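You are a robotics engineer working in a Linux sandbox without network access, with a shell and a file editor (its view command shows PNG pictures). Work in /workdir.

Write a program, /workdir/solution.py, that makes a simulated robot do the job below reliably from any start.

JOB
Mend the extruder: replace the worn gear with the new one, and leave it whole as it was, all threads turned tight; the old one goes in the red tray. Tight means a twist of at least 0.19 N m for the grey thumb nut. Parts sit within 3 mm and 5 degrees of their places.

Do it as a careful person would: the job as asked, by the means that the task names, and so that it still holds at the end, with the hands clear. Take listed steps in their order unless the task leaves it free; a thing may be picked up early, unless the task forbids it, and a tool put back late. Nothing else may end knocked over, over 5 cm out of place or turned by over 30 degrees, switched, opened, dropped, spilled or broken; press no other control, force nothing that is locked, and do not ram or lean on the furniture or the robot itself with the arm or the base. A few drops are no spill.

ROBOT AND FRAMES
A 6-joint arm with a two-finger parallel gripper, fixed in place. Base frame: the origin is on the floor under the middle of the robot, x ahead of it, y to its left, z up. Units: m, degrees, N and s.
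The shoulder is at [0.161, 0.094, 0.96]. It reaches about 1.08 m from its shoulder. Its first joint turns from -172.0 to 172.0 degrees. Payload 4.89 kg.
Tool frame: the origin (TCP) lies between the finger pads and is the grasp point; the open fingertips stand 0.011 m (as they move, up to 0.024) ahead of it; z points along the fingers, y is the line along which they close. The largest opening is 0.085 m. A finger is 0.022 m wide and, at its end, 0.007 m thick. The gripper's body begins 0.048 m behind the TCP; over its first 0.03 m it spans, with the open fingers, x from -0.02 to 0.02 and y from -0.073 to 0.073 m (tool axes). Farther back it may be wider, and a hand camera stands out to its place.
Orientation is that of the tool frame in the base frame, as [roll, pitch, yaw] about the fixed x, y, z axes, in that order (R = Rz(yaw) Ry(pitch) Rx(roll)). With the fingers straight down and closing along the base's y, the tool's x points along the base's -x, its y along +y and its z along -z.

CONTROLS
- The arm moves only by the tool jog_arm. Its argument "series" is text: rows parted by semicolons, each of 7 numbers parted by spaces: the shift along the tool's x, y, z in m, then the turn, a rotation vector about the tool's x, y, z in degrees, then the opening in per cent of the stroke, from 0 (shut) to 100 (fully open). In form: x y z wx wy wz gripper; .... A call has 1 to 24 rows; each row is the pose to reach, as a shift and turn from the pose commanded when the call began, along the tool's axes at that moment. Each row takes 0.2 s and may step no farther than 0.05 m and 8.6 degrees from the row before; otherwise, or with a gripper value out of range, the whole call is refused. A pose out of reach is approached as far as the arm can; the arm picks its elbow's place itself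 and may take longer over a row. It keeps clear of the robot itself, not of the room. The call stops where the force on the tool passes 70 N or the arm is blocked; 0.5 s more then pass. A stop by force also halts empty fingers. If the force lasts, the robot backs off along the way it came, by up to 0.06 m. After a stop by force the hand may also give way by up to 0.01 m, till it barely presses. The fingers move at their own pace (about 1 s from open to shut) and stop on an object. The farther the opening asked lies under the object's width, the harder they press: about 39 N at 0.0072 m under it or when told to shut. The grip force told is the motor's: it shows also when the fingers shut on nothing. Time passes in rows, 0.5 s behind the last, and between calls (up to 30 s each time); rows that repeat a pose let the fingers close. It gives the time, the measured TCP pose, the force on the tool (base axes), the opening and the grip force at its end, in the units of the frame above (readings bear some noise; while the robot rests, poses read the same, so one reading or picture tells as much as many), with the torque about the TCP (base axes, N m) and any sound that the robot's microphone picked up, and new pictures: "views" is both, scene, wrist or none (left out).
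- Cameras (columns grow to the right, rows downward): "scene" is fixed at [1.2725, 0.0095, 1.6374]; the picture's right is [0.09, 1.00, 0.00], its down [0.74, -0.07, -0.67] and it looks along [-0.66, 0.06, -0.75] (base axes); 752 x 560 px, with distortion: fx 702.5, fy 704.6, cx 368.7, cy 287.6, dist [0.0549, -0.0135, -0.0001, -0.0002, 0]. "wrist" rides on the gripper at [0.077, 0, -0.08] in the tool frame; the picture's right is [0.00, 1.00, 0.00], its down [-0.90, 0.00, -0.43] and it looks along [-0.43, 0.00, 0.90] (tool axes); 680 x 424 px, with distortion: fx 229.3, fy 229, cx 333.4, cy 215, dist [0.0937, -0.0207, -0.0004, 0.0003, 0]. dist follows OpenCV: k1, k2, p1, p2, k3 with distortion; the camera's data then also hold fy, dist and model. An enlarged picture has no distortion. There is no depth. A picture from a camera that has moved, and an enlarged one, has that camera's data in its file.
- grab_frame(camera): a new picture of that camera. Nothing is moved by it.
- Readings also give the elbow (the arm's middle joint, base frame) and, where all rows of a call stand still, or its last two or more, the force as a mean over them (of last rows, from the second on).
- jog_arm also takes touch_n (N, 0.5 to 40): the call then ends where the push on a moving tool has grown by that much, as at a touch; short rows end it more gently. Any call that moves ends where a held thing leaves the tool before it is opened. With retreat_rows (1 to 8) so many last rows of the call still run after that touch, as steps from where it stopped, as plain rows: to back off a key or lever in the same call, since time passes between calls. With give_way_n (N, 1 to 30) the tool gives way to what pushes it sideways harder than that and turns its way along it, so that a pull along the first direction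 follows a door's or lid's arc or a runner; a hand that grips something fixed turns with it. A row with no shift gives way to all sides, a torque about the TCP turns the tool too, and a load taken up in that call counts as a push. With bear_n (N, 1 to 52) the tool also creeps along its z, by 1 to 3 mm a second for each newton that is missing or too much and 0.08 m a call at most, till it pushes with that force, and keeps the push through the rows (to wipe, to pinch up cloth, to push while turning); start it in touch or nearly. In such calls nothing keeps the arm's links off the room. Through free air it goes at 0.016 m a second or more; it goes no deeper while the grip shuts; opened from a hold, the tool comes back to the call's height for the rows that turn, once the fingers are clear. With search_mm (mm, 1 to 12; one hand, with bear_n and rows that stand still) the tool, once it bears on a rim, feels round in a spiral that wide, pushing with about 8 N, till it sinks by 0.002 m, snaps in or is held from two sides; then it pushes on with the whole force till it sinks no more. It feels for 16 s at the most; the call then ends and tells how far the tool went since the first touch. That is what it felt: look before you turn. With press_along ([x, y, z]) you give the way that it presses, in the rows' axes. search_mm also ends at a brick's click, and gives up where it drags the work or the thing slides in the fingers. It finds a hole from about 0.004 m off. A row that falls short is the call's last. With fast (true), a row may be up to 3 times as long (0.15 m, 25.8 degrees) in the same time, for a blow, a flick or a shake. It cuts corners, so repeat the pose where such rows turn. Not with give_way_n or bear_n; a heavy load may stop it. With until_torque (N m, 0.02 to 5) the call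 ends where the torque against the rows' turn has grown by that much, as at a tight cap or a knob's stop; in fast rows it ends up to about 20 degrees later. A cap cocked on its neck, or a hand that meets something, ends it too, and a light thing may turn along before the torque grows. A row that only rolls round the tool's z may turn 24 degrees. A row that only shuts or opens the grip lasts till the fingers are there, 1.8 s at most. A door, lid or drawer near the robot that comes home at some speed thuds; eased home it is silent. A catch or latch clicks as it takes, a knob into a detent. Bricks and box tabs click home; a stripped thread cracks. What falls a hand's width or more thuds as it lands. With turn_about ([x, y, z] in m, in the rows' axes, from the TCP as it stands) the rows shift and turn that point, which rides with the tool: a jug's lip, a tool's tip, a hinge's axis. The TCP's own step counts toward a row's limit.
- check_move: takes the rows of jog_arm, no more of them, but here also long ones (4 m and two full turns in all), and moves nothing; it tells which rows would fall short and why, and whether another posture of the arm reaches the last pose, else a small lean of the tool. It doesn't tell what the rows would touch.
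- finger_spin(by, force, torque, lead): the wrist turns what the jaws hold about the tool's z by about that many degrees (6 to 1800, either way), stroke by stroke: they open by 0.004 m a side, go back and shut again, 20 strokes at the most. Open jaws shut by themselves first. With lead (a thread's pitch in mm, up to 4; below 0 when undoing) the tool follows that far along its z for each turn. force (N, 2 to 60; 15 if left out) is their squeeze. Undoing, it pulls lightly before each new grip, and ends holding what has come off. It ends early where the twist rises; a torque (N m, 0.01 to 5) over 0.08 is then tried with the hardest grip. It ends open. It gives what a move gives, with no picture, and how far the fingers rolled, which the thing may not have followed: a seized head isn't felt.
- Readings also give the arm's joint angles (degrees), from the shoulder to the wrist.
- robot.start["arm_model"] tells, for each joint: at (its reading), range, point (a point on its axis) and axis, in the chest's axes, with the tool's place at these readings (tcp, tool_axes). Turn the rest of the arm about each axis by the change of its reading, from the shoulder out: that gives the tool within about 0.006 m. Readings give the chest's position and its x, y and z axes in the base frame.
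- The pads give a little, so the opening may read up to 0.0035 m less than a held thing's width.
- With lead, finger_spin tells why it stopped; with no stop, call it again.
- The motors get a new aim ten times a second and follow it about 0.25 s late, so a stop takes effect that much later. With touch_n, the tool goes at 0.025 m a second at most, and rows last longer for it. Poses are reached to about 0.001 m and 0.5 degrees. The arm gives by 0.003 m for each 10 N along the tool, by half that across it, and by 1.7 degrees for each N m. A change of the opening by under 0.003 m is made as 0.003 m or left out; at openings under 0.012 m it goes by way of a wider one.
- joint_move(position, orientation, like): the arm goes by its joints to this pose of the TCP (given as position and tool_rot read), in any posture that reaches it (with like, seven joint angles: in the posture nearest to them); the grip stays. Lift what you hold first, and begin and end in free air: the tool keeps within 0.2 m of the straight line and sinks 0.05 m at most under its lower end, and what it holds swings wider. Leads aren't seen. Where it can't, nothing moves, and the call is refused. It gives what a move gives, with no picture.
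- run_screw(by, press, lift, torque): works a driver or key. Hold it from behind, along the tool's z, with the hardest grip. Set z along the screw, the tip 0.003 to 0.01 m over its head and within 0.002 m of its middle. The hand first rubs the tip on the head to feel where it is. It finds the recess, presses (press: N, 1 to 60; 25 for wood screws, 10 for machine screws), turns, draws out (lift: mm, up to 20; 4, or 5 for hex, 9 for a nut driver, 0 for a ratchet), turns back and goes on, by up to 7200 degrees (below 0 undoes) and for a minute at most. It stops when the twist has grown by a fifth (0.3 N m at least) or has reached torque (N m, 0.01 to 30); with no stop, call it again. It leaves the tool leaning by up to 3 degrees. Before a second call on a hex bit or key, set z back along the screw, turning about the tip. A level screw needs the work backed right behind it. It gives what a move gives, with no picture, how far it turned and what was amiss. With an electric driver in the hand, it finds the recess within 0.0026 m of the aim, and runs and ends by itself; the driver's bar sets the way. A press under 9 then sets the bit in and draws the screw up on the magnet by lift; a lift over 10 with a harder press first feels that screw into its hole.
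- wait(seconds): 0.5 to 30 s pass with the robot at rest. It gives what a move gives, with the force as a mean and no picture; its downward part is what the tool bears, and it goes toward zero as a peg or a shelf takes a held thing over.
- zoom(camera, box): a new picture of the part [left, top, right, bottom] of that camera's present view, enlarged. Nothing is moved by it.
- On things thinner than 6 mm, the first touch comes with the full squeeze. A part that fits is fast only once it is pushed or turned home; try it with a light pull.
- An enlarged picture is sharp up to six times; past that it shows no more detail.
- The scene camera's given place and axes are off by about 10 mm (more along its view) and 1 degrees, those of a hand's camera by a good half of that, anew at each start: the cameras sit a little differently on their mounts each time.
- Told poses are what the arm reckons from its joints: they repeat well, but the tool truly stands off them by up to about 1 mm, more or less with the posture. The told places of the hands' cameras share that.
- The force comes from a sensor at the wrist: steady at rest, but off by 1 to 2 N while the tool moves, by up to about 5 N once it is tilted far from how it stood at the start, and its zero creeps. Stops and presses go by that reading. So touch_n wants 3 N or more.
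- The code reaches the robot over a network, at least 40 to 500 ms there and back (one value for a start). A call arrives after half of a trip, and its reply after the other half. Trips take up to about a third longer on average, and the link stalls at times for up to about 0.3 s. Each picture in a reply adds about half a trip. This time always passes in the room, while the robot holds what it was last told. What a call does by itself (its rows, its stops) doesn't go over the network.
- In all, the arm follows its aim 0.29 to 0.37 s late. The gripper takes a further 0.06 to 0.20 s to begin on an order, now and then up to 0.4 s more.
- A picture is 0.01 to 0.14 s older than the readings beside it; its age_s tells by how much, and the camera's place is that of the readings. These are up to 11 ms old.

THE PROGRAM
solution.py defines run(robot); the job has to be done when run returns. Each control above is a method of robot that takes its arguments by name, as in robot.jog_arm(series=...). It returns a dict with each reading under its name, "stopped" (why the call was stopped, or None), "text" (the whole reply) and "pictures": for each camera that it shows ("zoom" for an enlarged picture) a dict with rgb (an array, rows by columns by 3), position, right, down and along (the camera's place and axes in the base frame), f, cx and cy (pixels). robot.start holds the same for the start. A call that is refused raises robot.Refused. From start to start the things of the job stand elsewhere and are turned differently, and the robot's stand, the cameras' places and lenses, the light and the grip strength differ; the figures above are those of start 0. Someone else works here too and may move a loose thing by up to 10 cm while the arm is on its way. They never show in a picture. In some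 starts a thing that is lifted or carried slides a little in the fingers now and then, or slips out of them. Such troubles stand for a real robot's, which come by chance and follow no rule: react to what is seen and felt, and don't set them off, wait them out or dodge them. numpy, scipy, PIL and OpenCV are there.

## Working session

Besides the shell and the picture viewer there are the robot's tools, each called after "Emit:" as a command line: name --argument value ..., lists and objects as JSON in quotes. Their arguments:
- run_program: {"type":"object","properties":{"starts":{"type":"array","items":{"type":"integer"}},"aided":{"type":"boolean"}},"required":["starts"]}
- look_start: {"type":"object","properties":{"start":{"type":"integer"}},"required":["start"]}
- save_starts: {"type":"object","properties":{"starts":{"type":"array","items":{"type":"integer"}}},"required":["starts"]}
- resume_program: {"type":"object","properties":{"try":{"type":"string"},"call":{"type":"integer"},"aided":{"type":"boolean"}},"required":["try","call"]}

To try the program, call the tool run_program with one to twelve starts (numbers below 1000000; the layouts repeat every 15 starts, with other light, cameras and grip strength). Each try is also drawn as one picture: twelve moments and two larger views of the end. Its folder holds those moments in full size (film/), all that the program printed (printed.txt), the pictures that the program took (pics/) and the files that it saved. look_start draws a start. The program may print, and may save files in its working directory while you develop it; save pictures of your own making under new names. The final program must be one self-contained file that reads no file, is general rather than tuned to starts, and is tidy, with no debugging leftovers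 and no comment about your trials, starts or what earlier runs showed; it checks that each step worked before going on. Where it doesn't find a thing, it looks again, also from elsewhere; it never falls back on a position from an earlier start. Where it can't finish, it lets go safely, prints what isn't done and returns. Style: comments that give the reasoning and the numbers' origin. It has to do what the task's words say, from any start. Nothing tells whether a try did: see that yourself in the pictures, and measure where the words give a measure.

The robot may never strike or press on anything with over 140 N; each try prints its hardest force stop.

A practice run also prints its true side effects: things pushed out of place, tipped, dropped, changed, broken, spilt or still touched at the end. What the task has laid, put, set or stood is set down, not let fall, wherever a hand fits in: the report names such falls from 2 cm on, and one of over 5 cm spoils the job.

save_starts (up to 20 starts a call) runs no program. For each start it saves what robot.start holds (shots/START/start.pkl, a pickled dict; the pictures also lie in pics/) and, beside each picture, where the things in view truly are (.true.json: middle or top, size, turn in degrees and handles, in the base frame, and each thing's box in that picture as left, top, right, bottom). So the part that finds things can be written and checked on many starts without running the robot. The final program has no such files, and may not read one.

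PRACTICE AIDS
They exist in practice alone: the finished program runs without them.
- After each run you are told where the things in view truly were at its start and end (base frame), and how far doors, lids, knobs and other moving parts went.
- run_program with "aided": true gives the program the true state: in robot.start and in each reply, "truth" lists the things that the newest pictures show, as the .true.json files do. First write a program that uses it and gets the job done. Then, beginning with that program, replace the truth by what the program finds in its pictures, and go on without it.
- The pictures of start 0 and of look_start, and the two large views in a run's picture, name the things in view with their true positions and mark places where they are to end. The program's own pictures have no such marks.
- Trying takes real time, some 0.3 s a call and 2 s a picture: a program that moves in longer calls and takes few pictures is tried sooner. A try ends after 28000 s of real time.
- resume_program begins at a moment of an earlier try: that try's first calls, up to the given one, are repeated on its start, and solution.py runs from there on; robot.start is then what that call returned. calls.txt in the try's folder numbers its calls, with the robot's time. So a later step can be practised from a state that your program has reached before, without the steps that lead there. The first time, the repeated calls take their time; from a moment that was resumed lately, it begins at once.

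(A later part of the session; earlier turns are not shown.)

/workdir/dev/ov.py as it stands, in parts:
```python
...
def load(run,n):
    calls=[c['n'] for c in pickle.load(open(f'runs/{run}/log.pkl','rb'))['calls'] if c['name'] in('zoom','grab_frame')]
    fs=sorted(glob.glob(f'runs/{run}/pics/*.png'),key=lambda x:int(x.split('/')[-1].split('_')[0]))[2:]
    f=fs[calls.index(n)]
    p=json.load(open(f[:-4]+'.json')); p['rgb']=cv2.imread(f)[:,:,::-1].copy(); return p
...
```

View /workdir/pics/a.png

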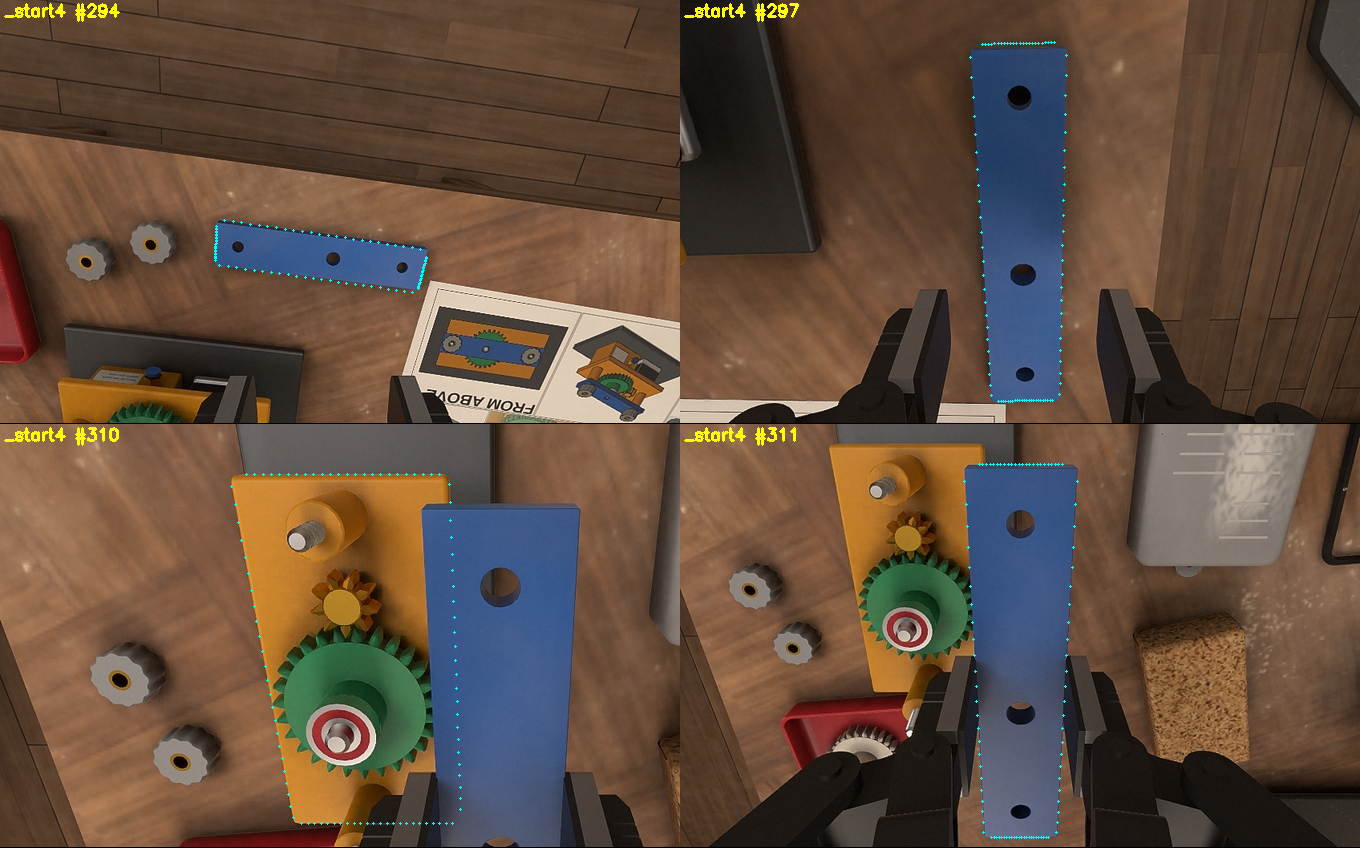

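```bash
cd /workdir && cat > dev/tq.py <<'E'
import sys,pickle,numpy as np
import matplotlib; matplotlib.use('Agg'); import matplotlib.pyplot as plt
E
python3 -c "import matplotlib" 2>&1; python3 - <<'E'
import pickle,numpy as np
for run in ['011_start0','011_start1','011_start4']:
    L=pickle.load(open(f'/workdir/runs/{run}/log.pkl','rb'))['calls']
    print(run)
    s=''
    for c in L:
        if c['name']=='jog_arm' and c['args'].get('until_torque')==0.1:
            r=c['reply']; s+='%d:(%.0f %.2f %.1f %.0f) '%(c['n'],r['joint angles'][6],r['torque'][2],r['gripper_width']*1000,r['grasp_force'])
    print(s)
print(L[-3]['reply']['text'])
E
grep -n "0.53\|-0.5[0-9]" runs/00[2-9]*/printed.txt runs/010*/printed.txt | grep -i "tq\|torq\|tw" | head
```

```text
Traceback (most recent call last):
  File "<string>", line 1, in <module>
    import matplotlib
ModuleNotFoundError: No module named 'matplotlib'
011_start0
354:(-21 0.03 26.0 39) 355:(123 0.02 26.0 39) 356:(165 0.01 26.0 39) 360:(-21 0.03 26.0 39) 361:(123 0.02 26.0 39) 362:(165 0.04 26.0 39) 366:(-156 -0.10 26.0 38) 367:(-155 -0.11 26.0 38) 368:(-153 -0.12 26.0 39) 369:(-152 -0.13 26.0 39) 370:(-152 -0.14 26.0 38) 371:(-150 -0.14 26.0 39) 372:(-150 -0.15 26.0 39) 373:(-149 -0.17 26.0 39) 374:(-148 -0.18 26.0 38) 375:(-148 -0.19 26.0 39) 376:(-147 -0.18 26.0 38) 377:(-147 -0.20 26.0 39) 378:(-146 -0.20 26.0 39) 379:(-145 -0.20 26.0 39) 380:(-145 -0.22 26.0 39) 381:(-144 -0.23 26.0 39) 382:(-143 -0.24 26.0 39) 383:(-143 -0.24 26.0 39) 384:(-142 -0.26 26.0 39) 385:(-142 -0.30 26.0 39) 386:(-141 -0.28 25.6 38) 387:(-141 -0.17 25.6 39) 388:(-140 -0.28 25.2 39) 389:(-140 -0.42 25.2 39) 390:(-139 -0.38 25.2 39) 391:(-138 -0.40 25.2 39) 392:(-138 -0.37 25.2 38) 393:(-137 -0.37 25.2 38) 394:(-136 -0.33 25.2 38) 395:(-136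 -0.30 25.2 39) 396:(-135 -0.28 25.2 39) 397:(-135 -0.25 25.2 38) 
011_start1

011_start4
358:(-21 0.00 26.0 35) 359:(123 0.02 26.0 35) 360:(165 0.02 26.0 35) 364:(-21 0.02 26.0 35) 365:(123 0.03 26.0 35) 366:(165 0.04 26.0 35) 370:(-160 -0.09 26.0 35) 371:(-158 -0.11 26.0 35) 372:(-156 -0.12 26.0 35) 373:(-155 -0.13 26.0 35) 374:(-154 -0.14 26.0 35) 375:(-154 -0.13 26.0 35) 376:(-153 -0.15 26.0 35) 377:(-152 -0.16 26.0 35) 378:(-152 -0.17 26.0 35) 379:(-151 -0.18 26.0 34) 380:(-150 -0.18 26.0 35) 381:(-150 -0.20 26.0 35) 382:(-149 -0.19 26.0 35) 383:(-149 -0.21 26.0 35) 384:(-148 -0.19 26.0 34) 385:(-148 -0.16 26.0 35) 386:(-147 -0.22 26.0 35) 387:(-147 -0.23 26.0 35) 388:(-146 -0.23 26.0 35) 389:(-145 -0.24 26.0 35) 390:(-145 -0.24 26.0 35) 391:(-145 -0.23 26.0 35) 392:(-144 -0.23 26.0 34) 393:(-144 -0.20 25.5 35) 394:(-143 -0.19 25.5 35) 395:(-143 -0.17 25.5 35) 396:(-142 -0.16 25.3 35) 397:(-142 -0.16 25.3 35) 398:(-141 -0.17 25.3 35) 399:(-141 -0.16 25.3 35) 400:(-140 -0.16 25.3 35) 401:(-140 -0.18 25.3 36) 
clock: 755.7
position: [0.8696, 0.0543, 0.9205]
tool_rot: [180.0, 0.3, -44.8]
wrist_force: [-0.9, -1.1, 0.5]
torque: [0.27, -0.05, -0.16]
gripper_width: 0.0253
grasp_force: 34.9
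joint angles: [-5.7, 48.3, 0.0, 53.4, 101.5, 89.8, -140.9]
elbow: [0.3771, -0.025, 1.2431]
joints allow a turn about the tool's z of: [310.0, -30.0]
chest position: [-0.0001, 0.0002, 0.9601]
chest axes: [[1.0, 0.0, 0.0], [0.0, 1.0, 0.0], [0.0, 0.0, 1.0]]
stopped in row 2: the torque grew by the amount asked; the commanded pose is now the measured one
runs/008_start15/printed.txt:76:## spin clock: 139.2 | position: [0.7206, -0.0986, 0.9802] | tool_rot: [180.0, 0.2, 5.4] | wrist_force: [-0.5, 0.3, 0.0] | mean force: [-0.53, 0.25, -0.24] | torque: [-0.07, -0.06, -0.02] | gripper_width: 0.0428 | grasp_force: 0.0 j6 154.6
runs/009_start0/printed.txt:54:## open clock: 223.4 | position: [0.7202, 0.0199, 0.8258] | tool_rot: [-179.9, 0.4, 180.0] | wrist_force: [-0.1, 0.1, 0.0] | mean force: [-0.06, 0.28, 0.53] | torque: [-0.03, -0.02, 0.02] | gripper_width: 0.04 | grasp_force: 0.0 j6 -9.9
runs/010_start0/printed.txt:1:## grip clock: 335.9 | position: [0.7838, -0.1005, 0.8368] | tool_rot: [179.9, 0.0, 179.7] | wrist_force: [-0.3, 0.6, 1.3] | mean force: [-0.53, 0.39, 1.13] | torque: [-0.09, -0.07, 0.02] | gripper_width: 0.0216 | grasp_force: 38.3 j6 -18.1
```

```bash
cd /workdir && cat > dev/exp1.py <<'E'

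def run(robot):
    class R:  # minimal arm
        pass
    def jog(a, g, n=2, **k):
        r = robot.jog_arm(series='; '.join('0 0 0 0 0 %f %f' % (a, g) for i in range(n)), **k)
        return r
    def show(tag, r): print(tag, 'j6=%.1f' % r['joint angles'][6], 'tq', r['torque'], 'F', r['wrist_force'], 'w=%.4f' % r['gripper_width'], r['grasp_force'], r['stopped'])
    show('open', jog(0, 47))
    for i in range(4):
        show('turn', jog(5, 47)); show('shut', jog(0, 0)); show('open', jog(0, 47))
    show('back', jog(-5, 47)); show('shut', jog(0, 0))
    for i in range(26):
        show('t%d' % i, jog(3, 0))
    show('open', jog(0, 47)); show('shut', jog(0, 0))
    for i in range(16):
        show('u%d' % i, jog(-2, 0))
    print(jog(0,0,4)['text'])
E
cp dev/exp1.py solution.py; sed -n 365,372p runs/011_start4/calls.txt | cut -c1-160
```

```text
365 708.9 s jog_arm
366 711.5 s jog_arm
367 713.3 s jog_arm
368 717.3 s jog_arm
369 719.2 s jog_arm
370 720.5 s jog_arm
371 721.8 s jog_arm
372 723.1 s jog_arm
```

Emit:
resume_program --try "011_start4" --call 369 --aided true

```text
start 4: the program ran to its end; ended at 811 s after 60 calls; force stops 0; side effects: fd nut1 is still touched; picture: runs/012_start4/film.png
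truly, at the start (base frame, m): new gear middle [0.904, 0.149, 0.811], turned 43.0 degrees; blue bridge middle [0.87, 0.0, 0.891], turned -90.0 degrees; grey thumb nut middle [0.87, 0.054, 0.902], turned -90.0 degrees; grey thumb nut middle [0.87, -0.054, 0.902], turned -90.0 degrees; worn gear middle [0.87, -0.008, 0.869], turned -90.0 degrees; tray top [0.803, -0.161, 0.804], turned -85.0 degrees
truly, at the end (base frame, m): new gear middle [0.87, -0.008, 0.869], turned 97.0 degrees; blue bridge middle [0.87, 0.0, 0.892], turned -90.0 degrees; grey thumb nut middle [0.87, 0.054, 0.902], turned 49.0 degrees; grey thumb nut middle [0.771, -0.061, 0.807], turned 61.0 degrees; worn gear middle [0.802, -0.161, 0.815], turned -105.0 degrees; tray top [0.805, -0.163, 0.804], turned -85.0 degrees; extruder middle [0.87, 0.0, 0.851], turned -90.0 degrees; grey printed cover middle [1.025, 0.06, 0.815], turned -90.0 degrees; green misprint middle [1.08, 0.145, 0.817], turned -90.0 degrees; sanding block middle [1.04, -0.1, 0.815], turned -75.0 degrees; red tray middle [0.805, -0.163, 0.81], turned -85.0 degrees; purple misprint middle [1.06, 0.2, 0.818], turned -90.0 degrees; hex key middle [1.12, 0.04, 0.802], turned -85.0 degrees; extruder leaflet middle [0.871, 0.308, 0.8], turned -93.0 degrees; brass insert of the orange mount middle [1.19, 0.03, 0.824], slid to 0.0 (shut 0.0, open 0.01); orange printed mount middle [1.19, 0.03, 0.81], turned -90.0 degrees
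truly, parts that move: brass insert of the orange mount slides from 0 (shut) to 10 (open) mm: 0 at the start, 0 to 0 on the way, 0 at the end; kitchen scale tare button slides from 0 (shut) to 2 (open) mm: -0 at the start, -0 to -0 on the way, -0 at the end
4.7 None
t17 j6=-96.6 tq [0.03, -0.12, 0.25] F [0.8, -0.4, -0.5] w=0.0260 34.9 None
t18 j6=-93.7 tq [0.01, 0.22, 0.17] F [-0.1, -0.1, -0.1] w=0.0255 35.3 None
t19 j6=-90.7 tq [0.02, 0.17, 0.17] F [-0.1, -0.1, -0.3] w=0.0255 34.7 None
t20 j6=-87.6 tq [0.04, -0.12, 0.16] F [-1.1, -0.1, 0.8] w=0.0253 34.7 None
t21 j6=-84.8 tq [0.05, 0.0, 0.37] F [-0.4, -0.5, 0.3] w=0.0253 34.6 None
t22 j6=-82.0 tq [-0.01, 0.01, 0.42] F [1.0, 0.1, -0.3] w=0.0253 34.8 None
t23 j6=-78.9 tq [0.01, -0.04, 0.43] F [0.1, -0.2, -0.2] w=0.0255 35.0 None
t24 j6=-75.8 tq [0.21, 0.26, 0.38] F [0.6, -0.8, 0.0] w=0.0255 34.7 None
t25 j6=-72.6 tq [0.06, 0.13, 0.37] F [2.5, -0.3, -0.5] w=0.0260 35.2 None
open j6=-72.0 tq [0.02, 0.05, -0.01] F [0.3, -0.1, -0.2] w=0.0395 0.1 None
shut j6=-72.0 tq [0.11, 0.13, -0.02] F [3.0, -0.6, -0.3] w=0.0260 34.7 None
u0 j6=-73.6 tq [-0.03, 0.03, -0.28] F [1.1, -0.2, -0.8] w=0.0260 35.1 None
u1 j6=-75.6 tq [-0.07, -0.05, -0.23] F [0.4, -0.2, -0.5] w=0.0255 35.1 None
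u2 j6=-77.6 tq [-0.02, -0.01, -0.16] F [-0.6, -0.4, 0.6] w=0.0255 34.6 None
u3 j6=-79.7 tq [-0.13, -0.15, -0.06] F [-0.7, 0.1, -0.3] w=0.0255 34.5 None
u4 j6=-81.6 tq [0.13, 0.28, -0.1] F [0.7, -0.8, -0.6] w=0.0253 35.6 None
u5 j6=-83.6 tq [0.0, -0.04, -0.28] F [0.1, -0.2, -0.5] w=0.0253 35.3 None
u6 j6=-85.4 tq [0.04, -0.06, -0.32] F [0.1, -0.4, 0.0] w=0.0253 34.7 None
u7 j6=-87.5 tq [0.08, 0.21, -0.45] F [-2.5, 1.9, 1.3] w=0.0253 34.9 None
u8 j6=-89.2 tq [0.11, -0.14, -0.39] F [-0.2, -0.3, -0.2] w=0.0255 34.6 None
u9 j6=-91.4 tq [-0.01, -0.1, -0.46] F [0.3, 0.2, -0.4] w=0.0255 35.1 None
u10 j6=-93.4 tq [-0.1, 0.32, -0.38] F [-1.8, -1.1, 0.1] w=0.0255 34.9 None
u11 j6=-95.4 tq [-0.1, 0.3, -0.37] F [-3.0, -1.0, 0.9] w=0.0255 34.8 None
u12 j6=-97.6 tq [0.06, -0.03, -0.33] F [-3.9, -1.9, 0.3] w=0.0255 35.0 None
u13 j6=-99.4 tq [0.02, -0.01, -0.35] F [-4.5, 0.1, -0.1] w=0.0255 35.0 None
u14 j6=-101.8 tq [0.01, 0.07, -0.26] F [-2.0, -1.5, -0.3] w=0.0255 34.7 None
u15 j6=-103.5 tq [-0.09, 0.19, -0.22] F [-4.5, 0.7, 0.2] w=0.0255 35.2 None
clock: 810.8
position: [0.8696, 0.0546, 0.9206]
tool_rot: [179.9, 0.2, -82.0]
wrist_force: [-4.2, 0.0, 0.2]
mean force: [-4.78, 0.3, 0.31]
torque: [0.14, 0.14, -0.11]
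gripper_width: 0.0255
grasp_force: 34.7
joint angles: [-5.7, 48.2, 0.0, 53.6, 101.7, 89.8, -103.8]
elbow: [0.3759, -0.0251, 1.2428]
joints allow a turn about the tool's z of: [280.0, -70.0]
chest position: [-0.0002, 0.0002, 0.9601]
chest axes: [[1.0, 0.0, 0.0002], [0.0, 1.0, 0.0], [-0.0002, 0.0, 1.0]]
```

```bash
cd /workdir && cat runs/012_start4/printed.txt | cut -c1-110 | head -36
```

```text
open j6=-165.1 tq [0.04, -0.02, -0.01] F [-0.1, -0.4, -0.4] w=0.0395 0.0 None
turn j6=-160.2 tq [0.06, 0.05, -0.01] F [0.3, -0.5, -0.4] w=0.0395 0.0 None
shut j6=-160.2 tq [0.14, 0.04, 0.0] F [0.4, -0.9, -0.7] w=0.0255 34.6 None
open j6=-160.2 tq [0.04, 0.02, -0.01] F [0.2, -0.4, -0.9] w=0.0395 0.1 None
turn j6=-155.2 tq [-0.02, 0.06, 0.0] F [0.5, 0.1, -0.4] w=0.0395 0.1 None
shut j6=-155.2 tq [0.22, -0.08, -0.04] F [-0.9, -1.9, 0.4] w=0.0253 35.2 None
open j6=-155.2 tq [0.02, 0.07, 0.0] F [0.5, -0.3, -0.3] w=0.0405 0.2 None
turn j6=-150.2 tq [-0.01, 0.09, 0.0] F [0.7, 0.0, -0.5] w=0.0405 0.1 None
shut j6=-150.2 tq [0.03, 0.03, -0.01] F [0.0, -0.3, -0.8] w=0.0253 35.1 None
open j6=-150.2 tq [0.05, 0.06, -0.01] F [0.5, -0.4, -0.6] w=0.0405 0.0 None
turn j6=-145.1 tq [0.0, 0.06, 0.0] F [0.4, 0.0, -0.4] w=0.0405 0.0 None
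shut j6=-145.1 tq [-0.03, 0.01, -0.01] F [-0.1, 0.1, -0.2] w=0.0255 34.6 None
open j6=-145.1 tq [-0.04, 0.07, -0.01] F [0.6, 0.2, -0.2] w=0.0405 0.2 None
back j6=-150.1 tq [0.0, -0.02, -0.01] F [-0.2, 0.0, -0.5] w=0.0405 0.1 None
shut j6=-150.0 tq [0.02, 0.03, -0.02] F [-0.2, -0.7, -0.1] w=0.0253 34.8 None
t0 j6=-147.3 tq [0.04, -0.02, 0.05] F [-0.2, -0.5, -0.1] w=0.0253 34.6 None
t1 j6=-144.1 tq [0.04, 0.03, 0.06] F [0.2, -0.2, -0.5] w=0.0253 34.4 None
t2 j6=-141.3 tq [0.03, 0.07, 0.1] F [0.6, -0.4, -0.6] w=0.0253 34.8 None
t3 j6=-138.3 tq [-0.02, 0.02, 0.13] F [0.8, 0.0, -0.8] w=0.0253 34.2 None
t4 j6=-135.3 tq [0.11, -0.03, 0.15] F [-0.9, 0.0, 0.1] w=0.0253 35.0 None
t5 j6=-132.4 tq [0.28, -0.2, 0.1] F [-1.7, -0.6, 1.0] w=0.0253 34.6 None
t6 j6=-129.6 tq [0.17, 0.05, 0.19] F [-1.1, -0.4, 1.1] w=0.0253 34.0 None
t7 j6=-126.7 tq [-0.04, -0.09, 0.27] F [0.1, -0.3, -0.6] w=0.0253 34.4 None
t8 j6=-123.5 tq [0.05, -0.04, 0.33] F [-0.7, 0.1, 0.6] w=0.0253 35.2 None
t9 j6=-120.9 tq [0.05, -0.21, 0.29] F [-0.2, -0.5, -0.4] w=0.0253 34.9 None
t10 j6=-117.9 tq [0.09, -0.16, 0.35] F [-0.8, -0.3, 0.8] w=0.0253 34.6 None
t11 j6=-115.0 tq [0.01, 0.15, 0.43] F [1.1, -0.2, -0.7] w=0.0255 35.0 None
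t12 j6=-112.1 tq [0.02, 0.16, 0.48] F [2.1, -0.2, -0.6] w=0.0255 34.6 None
t13 j6=-109.0 tq [0.05, 0.13, 0.46] F [1.8, -0.6, -0.6] w=0.0255 35.2 None
t14 j6=-105.7 tq [-0.01, 0.03, 0.39] F [2.3, 0.0, -0.2] w=0.0260 34.8 None
t15 j6=-102.7 tq [0.02, -0.14, 0.32] F [0.7, -0.2, -0.3] w=0.0260 34.4 None
t16 j6=-99.7 tq [0.09, -0.12, 0.27] F [0.7, -0.5, -0.6] w=0.0260 34.7 None
t17 j6=-96.6 tq [0.03, -0.12, 0.25] F [0.8, -0.4, -0.5] w=0.0260 34.9 None
t18 j6=-93.7 tq [0.01, 0.22, 0.17] F [-0.1, -0.1, -0.1] w=0.0255 35.3 None
t19 j6=-90.7 tq [0.02, 0.17, 0.17] F [-0.1, -0.1, -0.3] w=0.0255 34.7 None
t20 j6=-87.6 tq [0.04, -0.12, 0.16] F [-1.1, -0.1, 0.8] w=0.0253 34.7 None
```

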